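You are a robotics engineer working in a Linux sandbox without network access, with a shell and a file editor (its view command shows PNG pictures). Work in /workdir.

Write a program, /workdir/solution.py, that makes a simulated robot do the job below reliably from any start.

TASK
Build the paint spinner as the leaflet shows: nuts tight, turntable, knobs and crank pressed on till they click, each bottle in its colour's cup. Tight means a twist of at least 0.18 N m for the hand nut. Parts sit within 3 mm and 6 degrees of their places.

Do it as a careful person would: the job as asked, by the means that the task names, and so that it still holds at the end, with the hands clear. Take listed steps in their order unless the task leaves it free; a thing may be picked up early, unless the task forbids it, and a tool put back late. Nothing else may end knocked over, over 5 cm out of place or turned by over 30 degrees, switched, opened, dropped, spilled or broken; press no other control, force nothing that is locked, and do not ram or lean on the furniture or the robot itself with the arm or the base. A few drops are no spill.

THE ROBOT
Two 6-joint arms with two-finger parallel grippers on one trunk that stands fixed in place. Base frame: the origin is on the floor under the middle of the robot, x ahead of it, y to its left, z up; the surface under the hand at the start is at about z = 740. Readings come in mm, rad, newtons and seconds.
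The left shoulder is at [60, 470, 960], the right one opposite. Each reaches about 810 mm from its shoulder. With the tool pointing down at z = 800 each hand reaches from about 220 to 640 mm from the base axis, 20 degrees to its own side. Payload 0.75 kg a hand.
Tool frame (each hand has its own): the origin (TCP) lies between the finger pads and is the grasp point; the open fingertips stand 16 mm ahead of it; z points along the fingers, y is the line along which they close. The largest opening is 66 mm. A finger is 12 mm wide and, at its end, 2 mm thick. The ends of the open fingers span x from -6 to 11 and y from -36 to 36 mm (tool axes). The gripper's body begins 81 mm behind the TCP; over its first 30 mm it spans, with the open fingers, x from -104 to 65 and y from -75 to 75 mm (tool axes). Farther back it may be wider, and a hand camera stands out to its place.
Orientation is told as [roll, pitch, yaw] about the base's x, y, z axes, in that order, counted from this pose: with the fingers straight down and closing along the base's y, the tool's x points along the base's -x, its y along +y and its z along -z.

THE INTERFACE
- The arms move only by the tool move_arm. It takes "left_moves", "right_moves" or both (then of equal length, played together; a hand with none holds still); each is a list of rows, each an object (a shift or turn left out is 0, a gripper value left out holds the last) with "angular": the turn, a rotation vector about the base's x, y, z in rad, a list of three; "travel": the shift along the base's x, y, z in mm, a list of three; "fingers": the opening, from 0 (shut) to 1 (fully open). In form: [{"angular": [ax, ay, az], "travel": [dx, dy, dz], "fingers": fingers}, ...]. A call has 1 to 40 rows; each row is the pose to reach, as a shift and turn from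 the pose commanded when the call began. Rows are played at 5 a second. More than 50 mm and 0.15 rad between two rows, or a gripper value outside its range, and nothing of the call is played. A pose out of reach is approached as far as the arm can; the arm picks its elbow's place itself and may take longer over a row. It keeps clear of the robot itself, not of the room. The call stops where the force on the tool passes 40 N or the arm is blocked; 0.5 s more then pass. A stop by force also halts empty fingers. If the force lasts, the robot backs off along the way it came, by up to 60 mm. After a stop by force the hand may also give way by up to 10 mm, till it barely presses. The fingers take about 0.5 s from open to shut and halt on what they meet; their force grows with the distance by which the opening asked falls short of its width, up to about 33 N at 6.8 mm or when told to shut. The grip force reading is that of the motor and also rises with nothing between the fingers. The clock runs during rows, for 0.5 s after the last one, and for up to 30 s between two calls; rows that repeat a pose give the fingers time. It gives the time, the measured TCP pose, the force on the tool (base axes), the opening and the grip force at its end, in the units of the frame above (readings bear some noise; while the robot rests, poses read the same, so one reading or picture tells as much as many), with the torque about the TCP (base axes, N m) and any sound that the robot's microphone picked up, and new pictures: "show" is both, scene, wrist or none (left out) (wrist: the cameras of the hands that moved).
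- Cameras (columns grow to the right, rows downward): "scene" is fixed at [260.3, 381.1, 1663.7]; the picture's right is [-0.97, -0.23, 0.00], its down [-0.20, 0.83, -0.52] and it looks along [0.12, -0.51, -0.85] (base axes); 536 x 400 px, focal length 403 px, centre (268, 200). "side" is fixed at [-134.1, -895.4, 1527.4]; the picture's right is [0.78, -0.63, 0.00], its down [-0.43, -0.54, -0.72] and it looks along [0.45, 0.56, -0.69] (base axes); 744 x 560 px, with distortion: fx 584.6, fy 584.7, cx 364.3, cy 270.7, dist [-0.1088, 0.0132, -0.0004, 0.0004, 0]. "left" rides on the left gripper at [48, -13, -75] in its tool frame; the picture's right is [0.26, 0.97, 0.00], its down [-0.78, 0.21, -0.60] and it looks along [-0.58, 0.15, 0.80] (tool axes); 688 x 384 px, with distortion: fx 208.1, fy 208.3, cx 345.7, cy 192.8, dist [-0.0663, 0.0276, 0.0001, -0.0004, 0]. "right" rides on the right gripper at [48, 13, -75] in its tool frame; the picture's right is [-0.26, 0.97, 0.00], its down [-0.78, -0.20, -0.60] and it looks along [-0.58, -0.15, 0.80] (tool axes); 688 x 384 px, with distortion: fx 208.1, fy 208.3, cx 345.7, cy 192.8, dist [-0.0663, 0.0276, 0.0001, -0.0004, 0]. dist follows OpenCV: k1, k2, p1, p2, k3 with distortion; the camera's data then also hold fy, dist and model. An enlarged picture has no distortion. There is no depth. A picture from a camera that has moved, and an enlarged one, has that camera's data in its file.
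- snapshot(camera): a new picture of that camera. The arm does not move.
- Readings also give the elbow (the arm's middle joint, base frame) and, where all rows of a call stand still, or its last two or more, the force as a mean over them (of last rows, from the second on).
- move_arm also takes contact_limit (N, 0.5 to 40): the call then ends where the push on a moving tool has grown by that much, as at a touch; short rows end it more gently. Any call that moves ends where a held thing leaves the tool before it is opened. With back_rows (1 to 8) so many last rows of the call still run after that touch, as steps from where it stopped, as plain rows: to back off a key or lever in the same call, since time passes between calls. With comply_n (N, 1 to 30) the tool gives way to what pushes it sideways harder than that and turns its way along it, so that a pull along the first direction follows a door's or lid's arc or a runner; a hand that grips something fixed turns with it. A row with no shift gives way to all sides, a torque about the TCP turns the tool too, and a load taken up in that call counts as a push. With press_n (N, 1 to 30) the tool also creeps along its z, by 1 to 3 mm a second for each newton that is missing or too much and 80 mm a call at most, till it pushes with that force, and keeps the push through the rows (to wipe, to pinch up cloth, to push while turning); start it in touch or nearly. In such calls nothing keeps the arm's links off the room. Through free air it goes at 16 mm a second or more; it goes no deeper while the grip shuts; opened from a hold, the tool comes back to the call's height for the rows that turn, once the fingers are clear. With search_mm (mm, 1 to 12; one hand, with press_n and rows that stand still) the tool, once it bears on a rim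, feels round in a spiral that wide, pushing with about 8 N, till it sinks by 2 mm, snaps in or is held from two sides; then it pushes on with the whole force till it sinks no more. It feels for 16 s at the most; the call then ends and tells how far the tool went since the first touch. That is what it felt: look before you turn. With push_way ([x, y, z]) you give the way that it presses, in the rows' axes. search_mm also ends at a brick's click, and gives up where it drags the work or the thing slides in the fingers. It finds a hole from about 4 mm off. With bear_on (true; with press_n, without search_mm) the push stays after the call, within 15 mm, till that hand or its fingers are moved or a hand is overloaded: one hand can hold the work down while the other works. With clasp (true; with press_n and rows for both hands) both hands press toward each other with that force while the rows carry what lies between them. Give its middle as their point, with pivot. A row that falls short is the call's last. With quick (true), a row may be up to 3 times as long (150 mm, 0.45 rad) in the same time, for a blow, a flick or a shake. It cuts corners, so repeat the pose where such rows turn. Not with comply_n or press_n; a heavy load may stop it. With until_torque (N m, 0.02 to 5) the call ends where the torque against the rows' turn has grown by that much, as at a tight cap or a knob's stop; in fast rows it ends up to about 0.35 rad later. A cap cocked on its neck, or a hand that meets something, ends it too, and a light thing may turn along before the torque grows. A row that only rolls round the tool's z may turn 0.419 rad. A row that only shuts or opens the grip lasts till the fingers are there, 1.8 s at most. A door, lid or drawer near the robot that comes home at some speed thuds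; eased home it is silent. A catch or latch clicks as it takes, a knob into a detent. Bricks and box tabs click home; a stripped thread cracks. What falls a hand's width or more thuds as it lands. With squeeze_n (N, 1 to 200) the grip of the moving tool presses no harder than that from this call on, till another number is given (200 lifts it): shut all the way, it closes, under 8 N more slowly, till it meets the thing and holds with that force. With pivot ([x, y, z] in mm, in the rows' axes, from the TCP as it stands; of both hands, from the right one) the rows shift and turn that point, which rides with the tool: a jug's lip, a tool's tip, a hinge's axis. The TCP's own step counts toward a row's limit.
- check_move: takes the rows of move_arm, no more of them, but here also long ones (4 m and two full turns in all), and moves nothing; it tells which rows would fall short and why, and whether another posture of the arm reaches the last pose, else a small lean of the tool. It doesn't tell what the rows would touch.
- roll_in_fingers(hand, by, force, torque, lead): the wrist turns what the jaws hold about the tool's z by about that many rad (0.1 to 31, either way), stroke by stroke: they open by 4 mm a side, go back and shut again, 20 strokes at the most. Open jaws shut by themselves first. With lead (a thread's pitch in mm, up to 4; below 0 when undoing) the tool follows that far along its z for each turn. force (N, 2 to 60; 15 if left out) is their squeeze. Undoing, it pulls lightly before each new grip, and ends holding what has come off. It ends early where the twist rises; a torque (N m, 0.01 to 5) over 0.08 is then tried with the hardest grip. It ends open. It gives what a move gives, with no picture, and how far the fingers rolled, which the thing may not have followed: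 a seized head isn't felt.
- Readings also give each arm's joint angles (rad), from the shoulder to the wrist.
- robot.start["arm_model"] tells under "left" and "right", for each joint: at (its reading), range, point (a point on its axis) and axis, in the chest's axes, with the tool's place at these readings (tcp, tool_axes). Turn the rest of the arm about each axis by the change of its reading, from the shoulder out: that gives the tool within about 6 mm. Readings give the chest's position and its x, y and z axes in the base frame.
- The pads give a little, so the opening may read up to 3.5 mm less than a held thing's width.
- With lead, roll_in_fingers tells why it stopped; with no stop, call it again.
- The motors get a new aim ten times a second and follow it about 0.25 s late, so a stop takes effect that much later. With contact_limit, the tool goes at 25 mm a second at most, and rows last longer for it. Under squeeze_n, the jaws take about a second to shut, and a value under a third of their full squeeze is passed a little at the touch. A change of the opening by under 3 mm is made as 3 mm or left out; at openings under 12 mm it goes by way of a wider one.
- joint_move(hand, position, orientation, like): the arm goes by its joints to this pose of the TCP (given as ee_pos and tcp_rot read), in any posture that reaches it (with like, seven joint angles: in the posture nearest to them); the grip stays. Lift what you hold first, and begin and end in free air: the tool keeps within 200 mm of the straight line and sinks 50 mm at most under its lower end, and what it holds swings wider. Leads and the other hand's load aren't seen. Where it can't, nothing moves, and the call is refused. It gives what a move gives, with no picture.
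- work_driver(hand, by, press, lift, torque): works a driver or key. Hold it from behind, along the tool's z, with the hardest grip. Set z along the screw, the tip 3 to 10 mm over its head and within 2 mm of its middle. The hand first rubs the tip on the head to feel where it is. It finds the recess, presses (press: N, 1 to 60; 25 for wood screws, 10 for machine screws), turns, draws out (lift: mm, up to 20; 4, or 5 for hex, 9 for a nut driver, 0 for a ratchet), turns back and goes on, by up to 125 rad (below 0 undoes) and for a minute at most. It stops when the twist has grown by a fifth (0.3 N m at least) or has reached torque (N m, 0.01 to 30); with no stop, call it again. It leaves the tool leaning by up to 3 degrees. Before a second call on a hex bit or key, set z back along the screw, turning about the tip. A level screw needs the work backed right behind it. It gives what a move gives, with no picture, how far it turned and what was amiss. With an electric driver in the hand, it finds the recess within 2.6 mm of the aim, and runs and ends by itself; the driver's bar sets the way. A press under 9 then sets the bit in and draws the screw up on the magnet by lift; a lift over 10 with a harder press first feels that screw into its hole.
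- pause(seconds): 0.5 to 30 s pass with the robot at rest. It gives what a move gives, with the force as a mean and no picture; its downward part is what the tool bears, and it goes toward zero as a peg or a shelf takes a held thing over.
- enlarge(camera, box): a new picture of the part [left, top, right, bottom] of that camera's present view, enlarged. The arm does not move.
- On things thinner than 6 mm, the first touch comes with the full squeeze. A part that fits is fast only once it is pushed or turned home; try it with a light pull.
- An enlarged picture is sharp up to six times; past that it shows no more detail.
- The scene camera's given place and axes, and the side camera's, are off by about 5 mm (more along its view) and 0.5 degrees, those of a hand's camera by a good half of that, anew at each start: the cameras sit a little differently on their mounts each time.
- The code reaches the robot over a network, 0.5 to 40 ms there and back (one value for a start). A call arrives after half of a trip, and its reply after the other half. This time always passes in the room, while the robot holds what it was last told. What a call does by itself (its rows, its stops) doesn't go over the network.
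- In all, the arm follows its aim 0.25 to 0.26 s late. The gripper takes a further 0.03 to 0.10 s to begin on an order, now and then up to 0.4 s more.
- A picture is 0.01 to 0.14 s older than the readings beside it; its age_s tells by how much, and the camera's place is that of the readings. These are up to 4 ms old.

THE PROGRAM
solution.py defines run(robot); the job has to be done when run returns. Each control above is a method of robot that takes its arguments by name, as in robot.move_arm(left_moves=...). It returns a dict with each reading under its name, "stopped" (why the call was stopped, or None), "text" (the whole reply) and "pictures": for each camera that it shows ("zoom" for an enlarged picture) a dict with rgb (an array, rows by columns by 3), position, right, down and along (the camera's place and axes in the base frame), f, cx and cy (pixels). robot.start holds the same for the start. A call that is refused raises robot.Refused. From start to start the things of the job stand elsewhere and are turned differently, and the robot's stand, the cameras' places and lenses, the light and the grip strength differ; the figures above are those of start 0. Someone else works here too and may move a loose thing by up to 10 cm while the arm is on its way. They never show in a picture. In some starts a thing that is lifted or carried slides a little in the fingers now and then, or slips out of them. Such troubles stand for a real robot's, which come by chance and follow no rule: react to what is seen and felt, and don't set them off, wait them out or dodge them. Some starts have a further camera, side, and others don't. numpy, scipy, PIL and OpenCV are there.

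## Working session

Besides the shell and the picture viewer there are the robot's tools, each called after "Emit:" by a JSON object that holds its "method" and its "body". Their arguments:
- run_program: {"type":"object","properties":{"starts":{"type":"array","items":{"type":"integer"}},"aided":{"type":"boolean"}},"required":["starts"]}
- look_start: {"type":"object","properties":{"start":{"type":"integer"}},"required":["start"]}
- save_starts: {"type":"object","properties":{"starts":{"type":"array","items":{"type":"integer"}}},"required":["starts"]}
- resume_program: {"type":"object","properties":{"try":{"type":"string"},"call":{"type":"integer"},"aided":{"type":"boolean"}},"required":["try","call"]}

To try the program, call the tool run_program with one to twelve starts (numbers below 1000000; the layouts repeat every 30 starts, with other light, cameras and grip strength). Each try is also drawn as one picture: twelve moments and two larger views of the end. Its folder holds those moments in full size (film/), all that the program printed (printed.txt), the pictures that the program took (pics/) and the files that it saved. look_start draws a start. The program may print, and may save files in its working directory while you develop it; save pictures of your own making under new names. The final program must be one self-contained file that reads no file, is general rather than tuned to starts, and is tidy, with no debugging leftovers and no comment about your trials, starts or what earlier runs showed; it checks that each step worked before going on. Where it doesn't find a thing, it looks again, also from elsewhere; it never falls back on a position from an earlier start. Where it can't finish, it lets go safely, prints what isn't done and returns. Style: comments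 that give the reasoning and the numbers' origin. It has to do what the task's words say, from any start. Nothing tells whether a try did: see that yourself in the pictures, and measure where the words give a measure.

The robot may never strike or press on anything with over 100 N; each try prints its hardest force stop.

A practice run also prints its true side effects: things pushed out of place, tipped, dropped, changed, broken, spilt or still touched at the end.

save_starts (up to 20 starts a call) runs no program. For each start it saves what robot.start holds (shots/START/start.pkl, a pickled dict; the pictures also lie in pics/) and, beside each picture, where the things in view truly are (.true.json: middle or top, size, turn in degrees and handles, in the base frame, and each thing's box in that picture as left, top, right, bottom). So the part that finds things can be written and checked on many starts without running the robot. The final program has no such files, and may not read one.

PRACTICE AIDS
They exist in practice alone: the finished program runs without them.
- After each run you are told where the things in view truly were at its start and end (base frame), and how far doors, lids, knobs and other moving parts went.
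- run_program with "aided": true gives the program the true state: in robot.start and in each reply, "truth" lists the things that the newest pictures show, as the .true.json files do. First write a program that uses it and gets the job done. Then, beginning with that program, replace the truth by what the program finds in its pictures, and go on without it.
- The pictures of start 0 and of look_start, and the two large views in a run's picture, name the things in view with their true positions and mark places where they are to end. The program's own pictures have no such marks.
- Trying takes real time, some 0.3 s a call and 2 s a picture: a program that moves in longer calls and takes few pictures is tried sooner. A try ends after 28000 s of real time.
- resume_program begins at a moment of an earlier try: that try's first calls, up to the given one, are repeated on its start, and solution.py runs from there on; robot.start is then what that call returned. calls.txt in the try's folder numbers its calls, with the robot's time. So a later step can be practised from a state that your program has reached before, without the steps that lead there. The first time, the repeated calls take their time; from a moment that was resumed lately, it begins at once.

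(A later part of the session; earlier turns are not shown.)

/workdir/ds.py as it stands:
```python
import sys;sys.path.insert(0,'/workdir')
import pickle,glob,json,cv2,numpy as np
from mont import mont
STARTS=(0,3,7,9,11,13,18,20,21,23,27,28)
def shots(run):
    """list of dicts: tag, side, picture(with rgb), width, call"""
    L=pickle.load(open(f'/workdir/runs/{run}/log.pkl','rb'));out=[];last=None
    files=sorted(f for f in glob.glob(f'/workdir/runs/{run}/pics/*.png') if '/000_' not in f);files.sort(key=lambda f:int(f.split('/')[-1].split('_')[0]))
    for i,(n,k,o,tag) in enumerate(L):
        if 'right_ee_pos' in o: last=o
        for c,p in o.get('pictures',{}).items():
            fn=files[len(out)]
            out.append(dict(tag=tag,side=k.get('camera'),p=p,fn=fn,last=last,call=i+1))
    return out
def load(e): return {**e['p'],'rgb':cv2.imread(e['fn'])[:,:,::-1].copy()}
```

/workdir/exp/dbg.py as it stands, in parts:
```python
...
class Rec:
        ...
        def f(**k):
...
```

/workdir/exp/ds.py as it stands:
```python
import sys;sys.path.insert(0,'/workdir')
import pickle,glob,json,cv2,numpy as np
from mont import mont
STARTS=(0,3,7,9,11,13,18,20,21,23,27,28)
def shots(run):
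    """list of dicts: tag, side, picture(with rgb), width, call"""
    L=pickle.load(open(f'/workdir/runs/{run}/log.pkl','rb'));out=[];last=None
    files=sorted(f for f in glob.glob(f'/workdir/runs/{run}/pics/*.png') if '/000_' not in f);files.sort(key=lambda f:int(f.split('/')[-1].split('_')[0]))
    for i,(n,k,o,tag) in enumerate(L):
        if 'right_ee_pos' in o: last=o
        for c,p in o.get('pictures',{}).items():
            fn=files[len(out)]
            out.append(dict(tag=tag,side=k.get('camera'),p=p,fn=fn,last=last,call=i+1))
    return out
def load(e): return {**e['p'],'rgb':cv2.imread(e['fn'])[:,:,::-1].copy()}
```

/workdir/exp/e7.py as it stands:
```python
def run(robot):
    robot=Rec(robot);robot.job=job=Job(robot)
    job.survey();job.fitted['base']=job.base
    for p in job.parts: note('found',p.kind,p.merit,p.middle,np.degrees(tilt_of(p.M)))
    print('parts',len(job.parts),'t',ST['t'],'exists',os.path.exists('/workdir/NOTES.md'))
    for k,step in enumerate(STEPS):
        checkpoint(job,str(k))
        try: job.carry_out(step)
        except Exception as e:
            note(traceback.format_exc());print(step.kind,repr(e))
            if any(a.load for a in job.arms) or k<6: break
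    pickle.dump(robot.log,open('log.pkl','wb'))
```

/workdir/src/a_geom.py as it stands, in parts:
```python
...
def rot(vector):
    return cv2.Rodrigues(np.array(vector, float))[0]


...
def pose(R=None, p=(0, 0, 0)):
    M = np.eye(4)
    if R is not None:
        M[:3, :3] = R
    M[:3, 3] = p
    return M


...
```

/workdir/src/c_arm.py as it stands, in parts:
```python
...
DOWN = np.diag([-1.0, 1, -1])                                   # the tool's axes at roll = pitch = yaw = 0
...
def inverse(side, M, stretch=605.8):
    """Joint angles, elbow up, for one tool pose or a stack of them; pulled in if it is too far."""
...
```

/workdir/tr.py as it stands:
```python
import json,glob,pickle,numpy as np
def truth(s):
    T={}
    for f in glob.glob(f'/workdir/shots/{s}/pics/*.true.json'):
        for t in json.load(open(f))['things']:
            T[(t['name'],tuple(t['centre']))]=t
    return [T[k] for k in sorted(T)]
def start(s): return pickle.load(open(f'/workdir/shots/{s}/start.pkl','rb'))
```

```bash
cd /workdir; sed -n '/found/,$p' runs/011_start24/log.txt | cut -c1-260 | head -150
```

```text
# 94 147s found guard 0.92 [561.16  48.13 766.89] 0.14
# 94 147s found bridge 0.93 [ 453.32 -729.33  761.89] 3.06
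# 94 147s found dish 0.89 [344.13 149.5  746.61] 6.94
# 94 147s found crank gear 0.69 [ 560.52 -565.02  774.66] 1.01
# 94 147s found double gear 0.85 [ 444.76 -535.86  762.  ] 1.04
# 94 147s found turntable 0.91 [625.66 -94.55 752.47] 0.67
# 94 147s found knob 0.85 [302.09  56.49 753.44] 13.18
# 94 147s found spindle 0.80 [484.54 -96.93 775.68] 0.44
# 94 147s found crank 0.84 [ 291.08 -580.52  750.41] 2.27
# 94 147s found nut 0.84 [ 347.16 -588.36  750.29] 5.05
# 94 147s found nut 0.73 [350.66 -31.83 752.31] 5.23
# 94 147s found blue bottle 0.90 [ 317.69 -673.82  782.36] 0.51
# 94 147s found red bottle 0.85 [ 656.13 -500.37  779.11] 0.60
# 94 147s found yellow bottle 0.91 [ 705.46 -608.13  780.32] 0.87
# 94 147s found spacer 0.95 [ 531.69 -121.1   762.75] 2.81
# 94 147s found spacer 0.56 [491.   410.58 753.  ] 88.64
# 94 147s found grip 0.82 [ 391.96 -655.99  749.91] 90.72
# 94 147s CHECKPOINT 0
95 178s l travel<park r4 [-2.3  1.3 88.5] p[ 525.5  161.5 1116.4] F[-6.  4. -4.] M[-0.03 -0.12 -0.02] w66.0 g0   
96 182s l swing_to<travel r17 [-260.3  416.9  -14. ] p[ 263.1  581.8 1108. ] F[2. 1. 2.] M[-0.04  0.08  0.  ] w66.0 g0   
97 186s r swing_to<travel r12 [277.3   1.7  11. ] p[ 540.7 -575.3 1121.6] F[-6.  1. -5.] M[-0.03 -0.07  0.02] w66.0 g0   
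98 188s r travel<look_from_above r12 [   0.8    2.3 -233.2] p[ 540.7 -575.5  891.6] F[-1.  1.  1.] M[-0.03 -0.12 -0.02] w66.0 g0   
# 99 188s see crank gear inspect 0.84 d [ 0.    0.92 -0.1 ] [-2.32 -0.31  1.14] at [ 558.74 -565.35  744.7 ] tilt 0.09
# 99 188s plan crank gear 0.06 right 0.03 0.00 [ 0.97 -0.23 41.  ] None
100 191s r swing_to<travel r7 [21.5  8.1  4.9] p[ 559.6 -565.5  891.8] F[-6.  1. -0.] M[ 0.01 -0.11 -0.01] w31.0 g0   
101 192s r travel<take r4 [ -2.    0.7 -74.4] p[ 559.8 -565.   822.6] F[2. 0. 2.] M[ 0.05  0.07 -0.02] w31.0 g0   
# 102 192s see crank gear take 0.86 d [ 0.21 -0.2  -0.02] [-0.43 -0.27  0.45] at [ 558.26 -565.61  745.25] tilt 0.27
103 193s r approach<take r1 [-1.  -2.3 -4.4] p[ 558.5 -566.5  817.7] F[ 0. -1.  1.] M[-0.01  0.13  0.04] w31.0 g0   
104 194s r approach<take r3 [ 0.8  0.4 -9.3] p[ 558.4 -566.2  807.2] F[-2. -0.  2.] M[0.02 0.01 0.01] w31.0 g0   
105 196s r take r5 [  1.    0.9 -20.8] p[ 559.6 -567.6  787. ] F[ 1. -1.  2.] M[ 0.05  0.1  -0.01] w31.0 g0   
106 197s r fingers<take r1 [0. 0. 0.] p[ 560.6 -567.   786.2] F[ 1. -0.  2.] M[ 0.02  0.07 -0.02] w19.2 g22 {'squeeze_n': 25}  
107 198s r take r3 [10.6 -2.  31.6] p[ 560.6 -567.1  790.8] F[-1.  1. -4.] M[ 0.04 -0.11  0.01] w19.2 g22   
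108 200s r take r4 [-1.8 -0.1 32. ] p[ 561.3 -566.9  823. ] F[ 1.  0. -3.] M[-0.03 -0.14 -0.01] w19.2 g23   
# 109 200s see crank gear check_load 0.80 d [ 0.11 -0.05  0.22] [ 0.13 -0.99  0.13] at [ 558.91 -566.74  781.86] tilt 0.24
110 201s r travel<bring_over r3 [-2.2 -0.1 40. ] p[ 561.9 -567.   862.7] F[ 1. -1. -4.] M[-0.02 -0.12  0.08] w19.2 g22   
111 204s r swing_to<travel r9 [-32.  124.9  -6.7] p[ 532.1 -444.   864.7] F[ 6.  0. -1.] M[-0.01  0.12  0.01] w19.2 g23   
112 204s r travel<bring_over r1 [ -2.9   0.4 -29.7] p[ 532.6 -442.8  855.7] F[ 1. -0.  1.] M[-0.02  0.08  0.02] w19.2 g23   
# 114 204s see base see_base 0.63 d [ 0.01 -0.12 -0.04] [-1.08 -0.26 -0.68] at [ 520.55 -315.68  747.32] tilt 0.12
# 114 204s base [-0.01 -0.16 -0.05] [-1.12 -0.34 -0.97]
# 115 204s see crank gear check_load 0.82 d [0.16 0.02 0.08] [-0.04  0.11  0.12] at [ 530.2  -441.81  813.99] tilt 0.07
116 206s r swing_to<travel r5 [ 2.8 51.3  3.3] p[ 532.5 -392.5  853.9] F[-5. -1. -0.] M[ 0.  -0.1  0. ] w19.2 g23   
117 207s r travel<bring_over r2 [ -3.4  -1.  -27.8] p[ 531.5 -391.6  829.8] F[2. 0. 0.] M[-0.06  0.1  -0.02] w19.1 g23   
118 208s r approach<bring_over r3 [  0.1  -0.1 -10.8] p[ 531.3 -391.6  818.7] F[-0. -0.  0.] M[-0.03  0.11 -0.05] w19.1 g22   
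119 209s r approach<bring_over r1 [ 7.9  0.8 32. ] p[ 531.2 -392.7  826.1] F[-1.  1. -2.] M[-0.02 -0.13  0.01] w19.1 g22   
120 210s r approach<bring_over r2 [ -7.5  -0.1 -29. ] p[ 532.2 -392.8  822.8] F[1. 0. 0.] M[-0.02  0.12  0.04] w19.1 g22   
121 211s r approach<bring_over r1 [ 7.   2.  27.8] p[ 532.1 -390.8  826. ] F[ 3.  0. -3.] M[-0.01 -0.09  0.01] w19.1 g22   
122 212s r approach<bring_over r2 [ -7.9  -4.3 -28.8] p[ 530.4 -391.9  821. ] F[-1.  0.  1.] M[ 0.03 -0.03 -0.03] w19.1 g22   
123 212s r approach<bring_over r1 [ 8.9  0.9 29.7] p[ 530.4 -392.7  826.1] F[ 0.  0. -2.] M[ 0.04 -0.11  0.  ] w19.1 g22   
124 213s r approach<bring_over r2 [ -6.7  -0.1 -28.9] p[ 532.  -392.3  820.9] F[0. 1. 1.] M[-0.07  0.11  0.04] w19.1 g22   
125 214s r sink<insert r3 [-0.3  0.1 -8. ] p[ 532.5 -392.6  816.1] F[-1. -0.  4.] M[-0.02  0.22 -0.02] w19.1 g22   
126 216s r sink<insert r3 [ 0.   2.1 -4.5] p[ 532.4 -391.9  810.1] F[ 1. -0.  2.] M[-0.05  0.11  0.01] w19.1 g23   
127 217s r sink<insert r3 [-0.3  0.  -6.3] p[ 531.9 -391.9  803.6] F[1. 0. 1.] M[-0.02  0.13  0.01] w19.1 g22   
128 218s r sink<insert r3 [ 1.1 -0.1 -5.8] p[ 532.3 -392.   797.2] F[-1. -1.  1.] M[-0.02  0.15 -0.02] w19.1 g23   
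129 219s r sink<insert r3 [-1.  -0.1 -7. ] p[ 532.3 -392.   790.4] F[-1.  1.  2.] M[-0.03  0.13 -0.01] w19.1 g22   
130 220s r sink<insert r2 [ 0.3  0.1 -2.8] p[ 532. -392.  789.] F[-2. -1.  4.] M[-0.01  0.1  -0.06] w19.1 g23   
# 130 220s sunk 1.27 31.20
131 221s r fingers<let_go r1 [0. 0. 0.] p[ 531.2 -391.3  786.6] F[-2.  0.  1.] M[-0.01  0.03  0.02] w31.1 g0   
132 222s r let_go<insert r4 [ 7.7  1.  46.7] p[ 531.9 -391.5  811.7] F[ 0.  0. -4.] M[ 0.01 -0.05 -0.01] w31.1 g0   
# 133 222s see crank gear insert 0.88 d [-0.2  -0.1   2.49] [0.13 0.46 0.59] at [ 529.7  -390.74  747.66] tilt 0.23
# 133 222s seen on seat 0.88 [0.13 0.46 0.59]
# 133 222s CHECKPOINT 1
134 224s r travel<look_from_above r4 [-3.  -1.6 61.4] p[ 532.5 -391.2  872.3] F[ 0. -0. -2.] M[ 0.   -0.12 -0.04] w31.1 g0   
135 226s r swing_to<travel r10 [-112.7 -155.6  -12. ] p[ 425.  -546.7  875. ] F[ 4. -1. -1.] M[ 0.02  0.12 -0.02] w66.0 g0   
# 136 226s see double gear inspect 0.93 d [ 0.62  0.83 -0.03] [-1.34 -0.81  0.18] at [ 443.64 -536.87  745.83] tilt 0.12
# 136 226s plan double gear 0.21 right 0.03 0.00 [ 0.94 -0.34 38.2 ] None
137 229s r swing_to<travel r6 [21.2  8.9 -5.5] p[ 444.2 -537.4  877.5] F[-4. -0.  1.] M[-0.01 -0.14 -0.02] w32.0 g0   
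138 230s r travel<take r3 [ -3.3   1.8 -59.3] p[ 444.1 -536.7  822.1] F[1. 0. 1.] M[0.03 0.1  0.01] w32.0 g0   
# 139 230s see double gear take 0.97 d [ 0.02 -0.04 -0.04] [-0.23 -0.39 -0.53] at [ 443.45 -537.24  745.27] tilt 0.02
140 230s r approach<take r1 [ 0.  -2.4 -6.6] p[ 444.1 -537.8  814.3] F[-1.  0.  1.] M[ 0.03  0.13 -0.01] w32.0 g0   
141 232s r approach<take r3 [-0.2  3.5 -9.4] p[ 444.1 -536.8  804.9] F[ 0. -0.  1.] M[ 0.04  0.1  -0.06] w32.0 g0   
142 233s r take r5 [  0.2  -1.6 -21.3] p[ 445.  -536.3  784.2] F[0. 0. 2.] M[0.01 0.11 0.  ] w32.0 g0   
143 234s r fingers<take r1 [0. 0. 0.] p[ 445.2 -536.5  783.5] F[0. 0. 7.] M[ 0.16  0.18 -0.02] w18.9 g33 {'squeeze_n': 30}  
144 235s r take r3 [ 9.8 -1.8 24.2] p[ 444.3 -537.4  790. ] F[ 0.  1. -4.] M[-0.04 -0.1   0.03] w18.9 g33   
145 236s r take r4 [-1.5 -0.5 32.1] p[ 444.7 -537.1  822.3] F[-0.  0. -3.] M[-0.06 -0.08 -0.01] w18.9 g33   
# 146 236s see double gear check_load 0.85 d [-0.04 -0.08 -0.02] [0.07 0.87 0.06] at [ 442.71 -536.87  783.73] tilt 0.28
147 238s r travel<bring_over r2 [-1.8 -0.5 35.2] p[ 444.5 -537.4  856.8] F[-0.  0. -3.] M[-0.03 -0.09  0.05] w18.9 g33   
148 240s r swing_to<travel r7 [-100.5   17.4   -8.9] p[ 349.  -520.9  858.8] F[ 4. -1. -2.] M[ 0.02  0.07 -0.03] w18.9 g33   
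149 242s r swing_to<travel r9 [100.6 176.7  -3.6] p[ 446.5 -346.2  859.4] F[-4. -1. -1.] M[ 0.04 -0.05 -0.02] w18.9 g33   
150 245s r swing_to<travel r10 [128.5  41.7   3.5] p[ 575.3 -305.   858.4] F[-6. -2. -1.] M[ 0.03 -0.09  0.  ] w18.9 g33   
151 246s r travel<bring_over r2 [ -2.2  -0.5 -34. ] p[ 575.6 -305.3  829.4] F[ 0. -0.  2.] M[ 0.01  0.08 -0.02] w18.9 g33   
# 153 246s see base see_base 0.58 d [ 0.03 -0.    0.04] [-0.06 -1.   -0.35] at [ 520.45 -316.76  746.69] tilt 0.17
# 153 246s base [-0.07 -0.11  0.03] [ 0.   -0.72 -0.51]
# 154 246s see double gear check_load 0.86 d [ 0.07  0.1  -0.  ] [-0.11  0.02  0.11] at [ 573.99 -305.81  790.55] tilt 0.24
# 155 246s see crank gear meshing 0.77 d [0.25 0.02 0.03] [-0.02  0.17 -0.36] at [ 529.71 -391.29  746.89] tilt 0.19
156 247s r travel<bring_over r1 [ 6.2  2.  36.5] p[ 574.2 -305.3  835.3] F[-0. -0. -3.] M[ 0.04 -0.08 -0.02] w18.9 g33   
157 249s r swing_to<travel r6 [-45.  -28.3  -3.5] p[ 531.8 -330.5  841.7] F[ 5.  2. -1.] M[-0.02  0.09  0.01] w18.9 g33   
158 249s r travel<bring_over r1 [ -4.3   0.5 -30.9] p[ 531.6 -331.   833. ] F[-0.  0.  1.] M[-0.03  0.11  0.  ] w18.9 g33   
159 250s r approach<bring_over r1 [ 4.9  1.3 -3.3] p[ 532.1 -330.9  824.8] F[-4. -2.  1.] M[-0.02  0.09  0.03] w18.9 g33   
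160 251s r approach<bring_over r3 [ -4.3  -2.8 -12.7] p[ 532.1 -330.9  816. ] F[1. 0. 0.] M[-0.08  0.1   0.04] w18.9 g33   
161 252s r sink<insert r3 [-0.2  0.  -8. ] p[ 532.7 -331.   812.4] F[-1. -1.  4.] M[-0.07  0.11 -0.02] w18.9 g33   
# 161 252s sunk 27.75 31.20
162 271s r press<insert r5 [0. 0. 0.] p[ 531.8 -331.8  785.3] F[ 8. 13.  6.] M[-0.02 -0.02  0.05] w18.9 g32 {'press_n': 10, 'search_mm': 4}  the right tool went since the first touch: [-0.4, -0.4, -0.2]
# 162 271s searched 0.65
163 272s r sink<insert r3 [4.5 2.3 5.9] p[ 530.8 -333.9  788.8] F[-2.  9. -1.] M[ 0.34 -0.13 -0.02] w18.9 g33   
# 163 272s sunk 4.16
164 273s r insert r2 [ 3.9  1.1 28.4] p[ 530.4 -334.2  795.8] F[ 6. 10. -6.] M[ 0.23 -0.12 -0.02] w18.8 g34   
165 277s r insert r16 [ -3.9  -0.9 -21.7] p[ 530.6 -334.3  796.3] F[-2.  9.  1.] M[ 0.2   0.21 -0.04] w18.8 g33   
166 278s r sink<insert r3 [ 1.3  3.3 -8. ] p[ 531.  -334.1  792.7] F[-9.  5.  7.] M[ 0.05  0.28 -0.02] w18.8 g33   
# 166 278s turned 12.00 8.04
167 279s r insert r2 [ 2.7  0.6 27.2] p[ 530.5 -334.   792.7] F[ 5. 10. -6.] M[ 0.28 -0.17  0.01] w18.8 g33   
168 286s r insert r32 [1.7 0.  3.8] p[ 530.7 -334.3  796.5] F[ 4.  8. -5.] M[0.09 0.06 0.04] w18.8 g33   
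169 287s r sink<insert r3 [-12.   -2.2 -30.6] p[ 530.5 -334.6  793.5] F[ 5. 10.  3.] M[ 0.18  0.04 -0.06] w18.8 g33   
# 169 287s turned -12.00 8.84
170 288s r insert r2 [ 6.9  1.9 31.3] p[ 528.7 -334.9  799.5] F[ 8.  8. -7.] M[ 0.21 -0.15 -0.04] w18.8 g33   
171 293s r insert r25 [ -0.7   0.8 -20.6] p[ 529.3 -335.1  798. ] F[-4.  6.  4.] M[ 0.12  0.39 -0.02] w18.8 g33   
172 294s r sink<insert r3 [ 2.5  3.4 -8. ] p[ 530.7 -334.6  792.8] F[-12.   3.   6.] M[-0.07  0.32 -0.01] w18.7 g33   
173 296s r sink<insert r3 [-0.1  0.4 -5.3] p[ 531.1 -334.7  791.9] F[-14.   2.  13.] M[-0.09  0.37  0.  ] w18.7 g33   
# 173 296s turned 6.00 7.24
174 296s r insert r2 [ 2.6  0.6 29.9] p[ 530.8 -334.4  792.1] F[ 2.  6. -5.] M[ 0.15 -0.11  0.03] w18.7 g33   
175 300s r insert r16 [ 1.6 -0.2  3.8] p[ 530.7 -335.   794.9] F[ 1.  6. -6.] M[ 0.23 -0.12 -0.02] w18.6 g33   
176 301s r sink<insert r3 [ -2.8   2.  -26.7] p[ 531.6 -334.5  793.7] F[-10.  -0.   6.] M[-0.07  0.38  0.01] w18.5 g33   
# 176 301s turned -6.00 9.05
177 302s r insert r2 [ 2.9  0.7 29.5] p[ 531.5 -334.7  797.7] F[-1.  3. -5.] M[ 0.08 -0.05  0.01] w18.4 g33   
178 309s r insert r32 [ -4.2  -0.9 -18.4] p[ 531.6 -333.8  799.2] F[-4.  4.  0.] M[-0.03  0.28 -0.02] w18.4 g33   
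179 310s r sink<insert r3 [ 1.3  3.1 -8. ] p[ 531.5 -333.9  795.8] F[-10.  -0.   4.] M[-0.02  0.29 -0.05] w18.4 g33   
# 179 310s turned 18.00 11.11
180 311s r insert r2 [ 3.1  0.8 27.4] p[ 531.4 -333.9  798. ] F[-1.  2. -4.] M[ 0.08 -0.11  0.04] w18.4 g33   
181 320s r insert r40 [ 0.6 -1.2  1. ] p[ 531.6 -334.8  801.2] F[-1.  1. -3.] M[0.   0.16 0.03] w18.4 g33   
182 321s r insert r7 [0.1 0.3 0.5] p[ 531.9 -334.9  801.9] F[-4.  1. -4.] M[0.03 0.   0.01] w18.4 g33   
183 323s r sink<insert r3 [ -8.3  -2.1 -28.1] p[ 531.9 -334.7  798.3] F[-1.  2.  3.] M[-0.03  0.2   0.04] w18.4 g33   
# 183 323s turned -18.00 13.60
184 324s r insert r2 [ 7.9  2.3 30.8] p[ 531.8 -335.2  802.4] F[-1.  2. -2.] M[0.03 0.   0.03] w18.3 g33   
185 330s r insert r28 [-2.6 -0.2 -4. ] p[ 531.7 -334.3  803.2] F[ 3.  3. -2.] M[-0.02  0.1  -0.04] w18.3 g33   
186 331s r sink<insert r3 [ -0.4   2.6 -23.1] p[ 531.8 -333.9  798.3] F[-11.  -2.   3.] M[-0.06  0.19 -0.02] w18.3 g33   
187 332s r sink<insert r3 [ 0.7  0.3 -4.4] p[ 532.1 -334.   797.9] F[-14.  -3.  10.] M[-0.1   0.32 -0.04] w18.3 g33   
# 187 332s turned 3.00 13.27
188 333s r insert r2 [ 2.9  0.7 30. ] p[ 532.1 -334.2  799.8] F[-3.  0. -4.] M[ 0.05 -0.09 -0.01] w18.3 g33   
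189 335s r insert r8 [-3.1 -1.1 -1.6] p[ 532.2 -334.3  802.1] F[ 3.  3. -2.] M[0.03 0.09 0.  ] w18.3 g32   
190 336s r sink<insert r3 [ -5.9   0.8 -26.9] p[ 532.  -334.2  799.1] F[-5. -2.  4.] M[-0.1   0.26  0.  ] w18.3 g33   
# 190 336s turned -3.00 14.45
191 337s r insert r2 [ 8.2  2.4 31.6] p[ 532.3 -333.7  804.4] F[-1. -2. -3.] M[-0.02 -0.05  0.01] w18.3 g33   
192 341s r insert r16 [ -8.8  -2.4 -23.8] p[ 532.3 -333.3  804.1] F[ 0. -0.  1.] M[-0.09  0.15 -0.01] w18.3 g33   
193 342s r sink<insert r3 [-0.3  1.6 -7.8] p[ 531.9 -333.6  799.9] F[-2. -1.  3.] M[-0.11  0.23  0.  ] w18.3 g33   
# 193 342s turned 9.00 15.21
194 343s r insert r2 [ 7.9  2.3 30.1] p[ 531.8 -333.4  802.8] F[-0. -0. -3.] M[-0.01 -0.05 -0.01] w18.3 g33   
195 348s r insert r24 [ -4.5  -2.3 -17.7] p[ 532.5 -334.1  806. ] F[-6. -3. -1.] M[-0.06  0.14  0.  ] w18.3 g33   
196 349s r sink<insert r3 [ -4.3   1.6 -11.7] p[ 532.  -334.   800.5] F[-3. -4.  4.] M[-0.13  0.18 -0.03] w18.3 g33   
197 350s r sink<insert r3 [ 4.5  1.3 -2.1] p[ 532.2 -334.5  798.5] F[-12.  -6.   8.] M[-0.2   0.16  0.02] w18.3 g34   
# 197 350s turned -9.00 13.85
198 351s r insert r2 [ 3.8  1.  29.1] p[ 532.  -334.4  798.6] F[ 0. -3. -8.] M[-0.06 -0.21  0.04] w18.3 g33   
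199 358s r insert r32 [-0.3  0.6  3.3] p[ 532.  -332.8  804.1] F[ 0. -2. -4.] M[-0.05 -0.18  0.  ] w18.3 g33   
200 359s r sink<insert r3 [ -8.7  -1.4 -30.4] p[ 531.7 -333.2  800.9] F[-1. -3.  2.] M[-0.14  0.16 -0.01] w18.3 g32   
# 200 359s turned 15.00 16.25
201 360s r insert r2 [ 8.   2.4 31.2] p[ 531.8 -333.1  804.9] F[-0. -2. -4.] M[-0.05  0.   -0.01] w18.3 g33   
202 369s r insert r40 [ -4.4  -2.5 -18.8] p[ 532.4 -334.3  806.2] F[-1. -3.  1.] M[-0.07  0.17 -0.01] w18.3 g33   
203 370s r sink<insert r3 [ -3.2  -0.2 -11.4] p[ 532.3 -334.3  801.2] F[-3. -4.  2.] M[-0.13  0.2   0.  ] w18.3 g33   
204 371s r sink<insert r3 [ 0.7  0.3 -4.5] p[ 532.3 -334.5  799. ] F[-5. -5.  6.] M[-0.15  0.26 -0.05] w18.3 g33   
# 204 371s turned -15.00 14.31
205 372s r fingers<let_go r1 [0. 0. 0.] p[ 532.7 -329.5  797. ] F[-0.  0.  2.] M[-0.07  0.09  0.03] w31.4 g0   
206 373s r let_go<insert r4 [ 8.1  2.2 50.6] p[ 533.7 -327.4  823.4] F[-0. -0. -2.] M[-0.01 -0.06 -0.01] w31.4 g0   
```

```bash
cd /workdir && cat > exp/u1.py <<'E'
from dev import *
import pickle
def seq(run,side='right',s0=None):
    L=pickle.load(open(f'/workdir/runs/{run}/log.pkl','rb'));s=int(run.split('start')[1]);st=start(s%30)
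    rd=lambda o:pose(Rotation.from_euler('xyz',o[side+'_tcp_rot']).as_matrix()@DOWN,o[side+'_ee_pos'])
    C=rd(st);out=[];q=inverse(side,C);t=0
    for i,(n,k,o) in enumerate(L):
        if n=='enlarge': continue
        if side+'_moves' in k:
            if 'press_n' in k or o['stopped']: break
            cs=[inverse(side,pose(rot(r['angular'])@C[:3,:3],C[:3,3]+r['travel'])) for r in k[side+'_moves']];c0=inverse(side,C)
            r=k[side+'_moves'][-1];C=pose(rot(r['angular'])@C[:3,:3],C[:3,3]+r['travel'])
            q1=inverse(side,rd(o));out.append(dict(n=i+1,c0=c0,cs=np.array(cs),q0=q,q1=q1,dt=o['t']-t,t=o['t'],w=o[side+'_grip_width']));q=q1
        else: q=inverse(side,rd(o))
        t=o['t']
    return out
if __name__=='__main__':
    np.set_printoptions(precision=1,suppress=True,linewidth=200,formatter={'float':lambda x:'%6.1f'%x})
    for e in seq(sys.argv[1]):
        if int(sys.argv[2])<=e['n']<=int(sys.argv[3]): print(e['n'],len(e['cs']),'%.1f'%(e['dt']-0.2*len(e['cs'])),'dc',(e['cs'][-1]-e['c0'])*1e3,'dq',(e['q1']-e['q0'])*1e3,'c-q',(e['cs'][-1]-e['q1'])*1e3)
E
python3 exp/u1.py 011_start24 98 161
```

```text
98 12 0.6 dc [  -0.2   50.1  716.8    2.2 -759.0   -6.4] dq [  -0.9   39.7  723.4    4.6 -762.2   -9.6] c-q [   4.0   12.9   -8.1   -9.5    5.5    5.5]
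100 7 1.1 dc [  32.7  191.5 -358.4  -13.9  378.8   22.3] dq [  32.3  189.3 -340.1  -15.8  367.9   19.7] c-q [   4.4   15.1  -26.4   -7.6   16.4    8.1]
101 4 0.5 dc [  -0.1   94.7   92.6   -2.1 -180.3    1.3] dq [   1.7   91.9   79.6   -1.9 -169.5    5.2] c-q [   2.6   17.8  -13.4   -7.8    5.7    4.1]
103 1 0.6 dc [  -7.5    3.4    9.8    7.0  -16.4  -11.1] dq [  -3.6    1.8   14.7    0.5  -20.7   -2.6] c-q [  -1.3   19.4  -18.3   -1.3   10.0   -4.3]
104 3 0.5 dc [   0.0   18.0    0.5    2.4  -17.9   -3.1] dq [  -2.7   20.5    0.6    9.4  -15.5  -12.2] c-q [   1.5   16.9  -18.4   -8.3    7.6    4.8]
105 5 0.5 dc [   4.0   36.1    9.5   -7.5  -49.9   10.2] dq [   0.2   37.0    5.2   -7.0  -46.2    4.9] c-q [   5.2   15.9  -14.2   -8.8    3.9   10.1]
106 1 1.3 dc [   0.0    0.0    0.0    0.0    0.0    0.0] dq [   1.5    2.4   -1.6   -0.0   -3.6    3.7] c-q [   3.8   13.6  -12.6   -8.8    7.5    6.4]
107 3 0.5 dc [  -0.0  -50.2  -22.2    0.1   24.2   -0.2] dq [   0.5   -3.8  -10.1   -1.8   20.8   -1.8] c-q [   3.3  -32.8  -24.7   -6.9   10.9    7.9]
108 4 0.5 dc [  -0.0  -53.6  -17.1    0.4   70.7   -0.8] dq [   0.6  -54.0  -17.6    0.0   67.8    0.8] c-q [   2.7  -32.3  -24.2   -6.6   13.8    6.3]
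110 3 1.2 dc [  -0.0  -55.6  -41.4    0.4   98.5   -1.1] dq [  -0.0  -55.8  -40.4    0.3   93.2   -2.5] c-q [   2.7  -32.1  -25.2   -6.5   19.1    7.7]
111 9 0.5 dc [ 248.4 -116.9  226.0    2.3  -90.3  594.6] dq [ 248.9 -124.0  212.7   -7.7  -82.1  598.8] c-q [   2.3  -25.1  -12.0    3.5   10.9    3.5]
112 1 0.5 dc [   0.0   55.6   12.4    2.5  -32.1    0.2] dq [   2.6   12.9   10.8   -0.8  -27.0    5.6] c-q [  -0.4   17.6  -10.4    6.8    5.9   -2.0]
116 5 0.9 dc [ 105.7   14.1  -37.2    2.5   12.6  106.1] dq [ 104.7   20.1  -29.1    1.0   10.5  103.7] c-q [   0.6   11.6  -18.5    8.3    8.0    0.4]
117 2 0.6 dc [   0.0   39.1   34.1   -4.0  -63.7    0.1] dq [   1.8   36.6   24.9    0.9  -59.8    2.9] c-q [  -1.1   14.1   -9.3    3.4    4.1   -2.5]
118 3 0.5 dc [   0.0   16.8   10.7   -2.0  -31.0    1.8] dq [   0.1   17.2   11.2   -0.1  -30.4    0.9] c-q [  -1.2   13.7   -9.9    1.6    3.5   -1.6]
119 1 0.5 dc [  -0.0  -56.3  -19.1   -2.8   29.4    0.1] dq [   0.2  -13.3   -4.2   -6.7   17.8    3.7] c-q [  -1.4  -29.2  -24.8    5.4   15.1   -5.2]
120 2 0.5 dc [   0.0   50.6   17.5    6.5  -25.3   -3.0] dq [  -0.2    6.4    1.1   -0.9  -11.1   -0.2] c-q [  -1.2   15.1   -8.3   12.9    0.8   -8.0]
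121 1 0.5 dc [  -0.0  -49.4  -15.9    4.6   22.7   -2.4] dq [   1.6   -7.7    1.9    7.2    0.8    0.6] c-q [  -2.8  -26.6  -26.1   10.3   22.7  -11.0]
122 2 0.6 dc [  -4.0   52.3   14.2   -5.9  -15.1   -2.9] dq [  -1.8    8.0    4.7    0.4   -4.3   -4.6] c-q [  -5.0   17.8  -16.6    3.9   11.9   -9.3]
123 1 0.5 dc [  -0.0  -49.4  -22.8   -3.0   26.3    0.1] dq [   0.4   -6.5   -7.9   -5.5   18.8    0.3] c-q [  -5.4  -25.1  -31.5    6.5   19.4   -9.5]
124 2 0.6 dc [   0.0   50.4   17.7    5.4  -29.5   -0.2] dq [  -0.3   11.1   -0.1    1.5  -15.3   -2.3] c-q [  -5.0   14.1  -13.6   10.4    5.2   -7.4]
125 3 0.5 dc [  -0.0   12.3    8.2    0.2  -22.1    4.2] dq [  -1.5    5.7    8.1    1.7  -20.7   -1.3] c-q [  -3.5   20.7  -13.6    8.9    3.8   -1.8]
126 3 0.5 dc [   4.1    8.6    1.5    0.1  -11.1   -0.5] dq [   1.7   10.8    3.4   -0.6  -14.0    2.9] c-q [  -1.1   18.5  -15.4    9.6    6.8   -5.2]
127 3 0.5 dc [  -0.0   11.1    3.7    0.1  -13.8    1.7] dq [  -0.5   11.0    4.9    1.7  -15.0    0.5] c-q [  -0.7   18.6  -16.7    8.0    8.0   -4.0]
128 3 0.5 dc [   0.0   12.2   -0.4   -2.3  -14.7    0.0] dq [  -0.7   13.6   -0.8    1.0  -11.4   -1.6] c-q [   0.0   17.2  -16.2    4.7    4.7   -2.4]
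129 3 0.5 dc [  -0.3   12.2    4.7    1.1  -14.1   -1.3] dq [   0.6   11.8    4.8   -1.5  -18.7    2.5] c-q [  -0.9   17.6  -16.3    7.2    9.3   -6.2]
130 2 0.5 dc [   0.0    5.8   -0.2    0.0   -6.6   -0.1] dq [   0.1    1.1    3.5   -0.1   -6.0    0.4] c-q [  -1.0   22.3  -20.0    7.4    8.7   -6.7]
131 1 0.7 dc [   0.0    0.0    0.0    0.0    0.0    0.0] dq [   0.2    4.5    1.3    4.7   -2.7   -2.4] c-q [  -1.1   17.8  -21.3    2.7   11.4   -4.2]
132 4 0.5 dc [  -0.0  -88.5  -16.3   -0.2   58.0    0.6] dq [   0.8  -45.2  -14.2   -4.1   59.1    1.9] c-q [  -2.0  -25.5  -23.4    6.6   10.4   -5.6]
134 4 1.0 dc [  -0.1  -98.1  -53.5   -0.6  151.6    1.4] dq [   0.3  -93.6  -59.6    0.8  153.0   -2.4] c-q [  -2.3  -30.0  -17.2    5.2    8.9   -1.8]
135 10 0.5 dc [-378.3 -395.3  671.1    8.1 -453.7 -729.0] dq [-381.7 -409.3  651.0   26.0 -434.2 -739.9] c-q [   1.1  -16.0    2.8  -12.6  -10.6    9.1]
137 6 1.1 dc [  44.1  178.3 -255.1  -13.1  302.3   52.9] dq [  38.4  138.9 -228.6  -15.0  278.5   48.2] c-q [   6.7   23.4  -23.6  -10.7   13.1   13.9]
138 3 0.5 dc [   0.1  111.9   64.3   -0.6 -169.1    2.9] dq [   4.7  111.1   50.1   -7.1 -155.0    9.6] c-q [   2.1   24.1   -9.4   -4.2   -1.0    7.2]
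140 1 0.6 dc [  -6.3   17.2   -0.6   -0.0  -13.8    0.0] dq [  -5.9   18.4    2.8    8.3  -19.3   -3.6] c-q [   1.7   22.9  -12.8  -12.5    4.5   10.8]
141 3 0.5 dc [   7.6   21.4    4.9    1.8  -22.5   -0.5] dq [   4.2   22.0    4.1   -4.1  -24.0    2.9] c-q [   5.2   22.3  -12.0   -6.7    6.1    7.3]
142 5 0.5 dc [  -4.5   51.3    5.5   -2.7  -57.9    0.5] dq [   0.1   51.5    2.6    3.9  -52.3   -3.5] c-q [   0.5   22.2   -9.1  -13.3    0.4   11.3]
143 1 0.7 dc [   0.0    0.0    0.0    0.0    0.0    0.0] dq [  -0.7    0.4    2.7    1.1   -7.1   -1.3] c-q [   1.2   21.8  -11.8  -14.4    7.5   12.6]
144 3 0.5 dc [  -0.0  -53.2  -15.7   -0.0   27.6   -0.1] dq [  -1.0  -14.6   -3.9   -4.5   24.4   -0.8] c-q [   2.2  -16.8  -23.6  -10.0   10.8   13.3]
145 4 0.6 dc [  -0.0  -73.4  -14.3    0.5   87.7   -0.7] dq [  -0.2  -73.2  -17.0    2.3   89.3   -0.6] c-q [   2.4  -17.0  -20.8  -11.8    9.2   13.2]
147 2 1.1 dc [  -0.0  -71.3  -29.8    0.5  102.8   -0.7] dq [  -2.2  -69.3  -31.0    3.2  102.2   -3.7] c-q [   4.6  -19.1  -19.6  -14.4    9.8   16.2]
148 7 0.5 dc [   2.8 -253.8  400.1   -1.1 -132.7   -4.9] dq [   2.4 -267.3  381.9   -7.9 -117.7    4.7] c-q [   5.0   -5.6   -1.5   -7.6   -5.3    6.7]
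149 9 0.5 dc [ 480.5  323.8 -462.4   12.4  150.3  138.1] dq [ 480.0  298.7 -442.7   10.8  136.4  140.4] c-q [   5.5   19.5  -21.1   -6.1    8.6    4.4]
150 10 0.6 dc [  -0.4  424.9 -760.6   -1.9  331.9   -0.5] dq [   2.3  429.8 -750.4   -4.5  320.8    2.4] c-q [   2.9   14.6  -31.4   -3.5   19.7    1.5]
151 2 0.5 dc [   0.0   37.8   47.0   -0.0  -77.8    0.1] dq [  -1.1   36.2   32.9    0.9  -69.6   -0.6] c-q [   4.0   16.2  -17.3   -4.4   11.5    2.2]
156 1 1.0 dc [  -0.0  -56.3  -20.6   -0.1   29.2    0.0] dq [   1.0   -7.4   -6.7   -0.6   21.4    2.1] c-q [   3.0  -32.8  -31.2   -3.9   19.2    0.2]
157 6 0.5 dc [ -24.9 -177.5  334.7   -3.1 -154.6  -48.0] dq [ -22.7 -182.4  315.8    0.1 -142.6  -48.4] c-q [   0.8  -27.8  -12.3   -7.1    7.2    0.7]
158 1 0.5 dc [   4.0   57.4    9.7   -1.8  -29.1    0.0] dq [  -0.7    9.3   15.5   -0.2  -30.2   -5.1] c-q [   5.5   20.3  -18.1   -8.7    8.2    5.8]
159 1 0.5 dc [   1.4   16.6  -18.2   -5.4   -5.6    2.3] dq [   2.7   19.2   -4.6   -7.4   -7.1   -0.4] c-q [   4.2   17.7  -31.7   -6.7    9.7    8.6]
160 3 0.5 dc [  -4.9   14.3   21.3    5.1  -22.3    3.6] dq [  -1.4   14.0    7.3    3.7  -22.5    2.0] c-q [   0.7   18.0  -17.6   -5.3    9.9   10.1]
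161 3 0.6 dc [  -0.0   13.6    4.8   -0.0  -17.9    2.3] dq [  -0.3    6.6    1.3   -0.5  -10.0   -0.5] c-q [   1.0   25.0  -14.1   -4.8    2.0   12.9]
```

```bash
cd /workdir && cat > exp/u2.py <<'E'
from dev import *
import pickle
np.set_printoptions(precision=1,suppress=True,linewidth=220,formatter={'float':lambda x:'%6.1f'%x})
L=pickle.load(open('/workdir/runs/011_start24/log.pkl','rb'))
rd=lambda o,side:pose(Rotation.from_euler('xyz',o[side+'_tcp_rot']).as_matrix()@DOWN,o[side+'_ee_pos'])
import glob,json
fs={int(f.split('/')[-1].split('_')[0]):f for f in glob.glob('/workdir/runs/011_start24/pics/*zoom*.json')}
print(sorted(fs)[:5],len(fs))
for i,(n,k,o) in enumerate(L):
    if n!='enlarge' and 100<=i<132:
        q=inverse('right',rd(o,'right'));j=np.array(o['right_joint angles'])[[0,1,3,4,5,6]]
        print(i+1,'R q-j',(q-j)*1e3,' j',j*1e3,'| L',o['left_tcp_rot'],o['left_ee_pos'])
E
python3 exp/u2.py
```

```text
[4, 6, 9, 11, 14] 66
101 R q-j [  -0.3   -0.6    1.0    1.8   -1.8    0.7]  j [-169.0  691.0 1328.0  -65.0 1131.0   12.0] | L [-0.056, -0.16, 0.517] [266.3, 577.7, 1108.2]
103 R q-j [   0.1   -0.8    1.7    0.4   -3.5    1.1]  j [-173.0  693.0 1342.0  -63.0 1112.0    9.0] | L [-0.056, -0.16, 0.517] [266.3, 577.7, 1108.2]
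104 R q-j [   0.4   -1.3    0.3    0.8   -1.0    0.8]  j [-176.0  714.0 1344.0  -54.0 1094.0   -3.0] | L [-0.056, -0.16, 0.517] [266.3, 577.7, 1108.2]
105 R q-j [  -0.4   -0.3    2.5    0.8   -2.3   -0.3]  j [-175.0  750.0 1347.0  -61.0 1049.0    3.0] | L [-0.056, -0.16, 0.517] [266.3, 577.7, 1108.1]
106 R q-j [   1.1    2.1   -1.1   -1.2    1.1    1.4]  j [-175.0  750.0 1349.0  -59.0 1042.0    5.0] | L [-0.056, -0.16, 0.517] [266.3, 577.7, 1108.1]
107 R q-j [  -0.4    1.3   -1.2    1.0   -1.1   -0.3]  j [-173.0  747.0 1339.0  -63.0 1065.0    5.0] | L [-0.056, -0.16, 0.517] [266.2, 577.7, 1108.1]
108 R q-j [   0.1   -0.8    2.2   -1.0   -2.3    2.5]  j [-173.0  695.0 1318.0  -61.0 1134.0    3.0] | L [-0.056, -0.16, 0.517] [266.2, 577.7, 1108.1]
110 R q-j [   0.1   -0.6   -1.1   -0.7    1.9   -0.0]  j [-173.0  639.0 1281.0  -61.0 1223.0    3.0] | L [-0.056, -0.16, 0.517] [266.2, 577.6, 1108.1]
111 R q-j [   0.9   -0.5    0.6    0.7   -2.2    1.8]  j [  75.0  515.0 1492.0  -70.0 1145.0  600.0] | L [-0.056, -0.16, 0.517] [266.2, 577.7, 1108.1]
112 R q-j [  -0.4    0.4   -0.6   -0.1    0.8    0.4]  j [  79.0  527.0 1504.0  -70.0 1115.0  607.0] | L [-0.056, -0.16, 0.517] [266.2, 577.7, 1108.1]
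116 R q-j [   0.3    1.4   -0.7    0.8   -0.7    1.2]  j [ 183.0  546.0 1475.0  -70.0 1127.0  710.0] | L [-0.056, -0.16, 0.517] [266.2, 577.7, 1108.1]
117 R q-j [   0.1    1.0    0.2   -0.3    0.5    0.1]  j [ 185.0  583.0 1499.0  -68.0 1066.0  714.0] | L [-0.056, -0.16, 0.517] [266.2, 577.6, 1108.1]
118 R q-j [   0.2    1.2   -0.6   -0.4   -0.9    1.0]  j [ 185.0  600.0 1511.0  -68.0 1037.0  714.0] | L [-0.056, -0.16, 0.517] [266.2, 577.6, 1108.1]
119 R q-j [   0.4   -0.1    2.3   -0.1   -4.1    1.7]  j [ 185.0  588.0 1504.0  -75.0 1058.0  717.0] | L [-0.056, -0.16, 0.517] [266.2, 577.6, 1108.1]
120 R q-j [   0.1    1.3   -0.7   -0.9   -1.1    1.5]  j [ 185.0  593.0 1508.0  -75.0 1044.0  717.0] | L [-0.056, -0.16, 0.517] [266.2, 577.6, 1108.1]
121 R q-j [  -0.3    0.5   -0.7   -0.7   -1.3    2.1]  j [ 187.0  586.0 1510.0  -68.0 1045.0  717.0] | L [-0.056, -0.16, 0.517] [266.2, 577.6, 1108.1]
122 R q-j [  -0.1   -0.5    0.9   -0.3   -0.7    0.5]  j [ 185.0  595.0 1513.0  -68.0 1040.0  714.0] | L [-0.056, -0.16, 0.517] [266.2, 577.6, 1108.1]
123 R q-j [   0.3    0.0    2.0   -1.8   -0.8    2.8]  j [ 185.0  588.0 1504.0  -72.0 1059.0  712.0] | L [-0.056, -0.16, 0.517] [266.2, 577.6, 1108.1]
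124 R q-j [  -0.0    0.1   -0.1   -0.3   -1.1    0.5]  j [ 185.0  599.0 1506.0  -72.0 1044.0  712.0] | L [-0.056, -0.16, 0.517] [266.2, 577.6, 1108.1]
125 R q-j [   0.4   -1.2    1.0   -0.7   -0.8    2.2]  j [ 183.0  606.0 1513.0  -70.0 1023.0  709.0] | L [-0.056, -0.16, 0.517] [266.2, 577.6, 1108.1]
126 R q-j [   2.1   -0.4    0.3   -1.3   -0.9    4.0]  j [ 183.0  616.0 1517.0  -70.0 1009.0  710.0] | L [-0.056, -0.16, 0.517] [266.2, 577.6, 1108.1]
127 R q-j [  -0.3   -1.4    2.3    0.5   -1.9    2.5]  j [ 185.0  628.0 1520.0  -70.0  995.0  712.0] | L [-0.056, -0.16, 0.517] [266.2, 577.6, 1108.1]
128 R q-j [  -1.0   -0.8    1.5    1.4   -1.3   -1.1]  j [ 185.0  641.0 1520.0  -70.0  983.0  714.0] | L [-0.056, -0.16, 0.517] [266.2, 577.6, 1108.1]
129 R q-j [  -0.4    1.1   -0.8   -0.0    0.1    1.4]  j [ 185.0  651.0 1527.0  -70.0  963.0  714.0] | L [-0.056, -0.16, 0.517] [266.2, 577.6, 1108.1]
130 R q-j [  -0.3   -0.8    0.8   -0.1    1.0   -0.2]  j [ 185.0  654.0 1529.0  -70.0  956.0  716.0] | L [-0.056, -0.16, 0.517] [266.2, 577.6, 1108.1]
131 R q-j [  -0.2   -0.3    2.1   -0.5   -1.7    1.4]  j [ 185.0  658.0 1529.0  -65.0  956.0  712.0] | L [-0.056, -0.16, 0.517] [266.2, 577.6, 1108.1]
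132 R q-j [   0.6   -0.5   -0.2   -1.6   -0.6    3.3]  j [ 185.0  613.0 1517.0  -68.0 1014.0  712.0] | L [-0.056, -0.16, 0.517] [266.2, 577.6, 1108.1]
```

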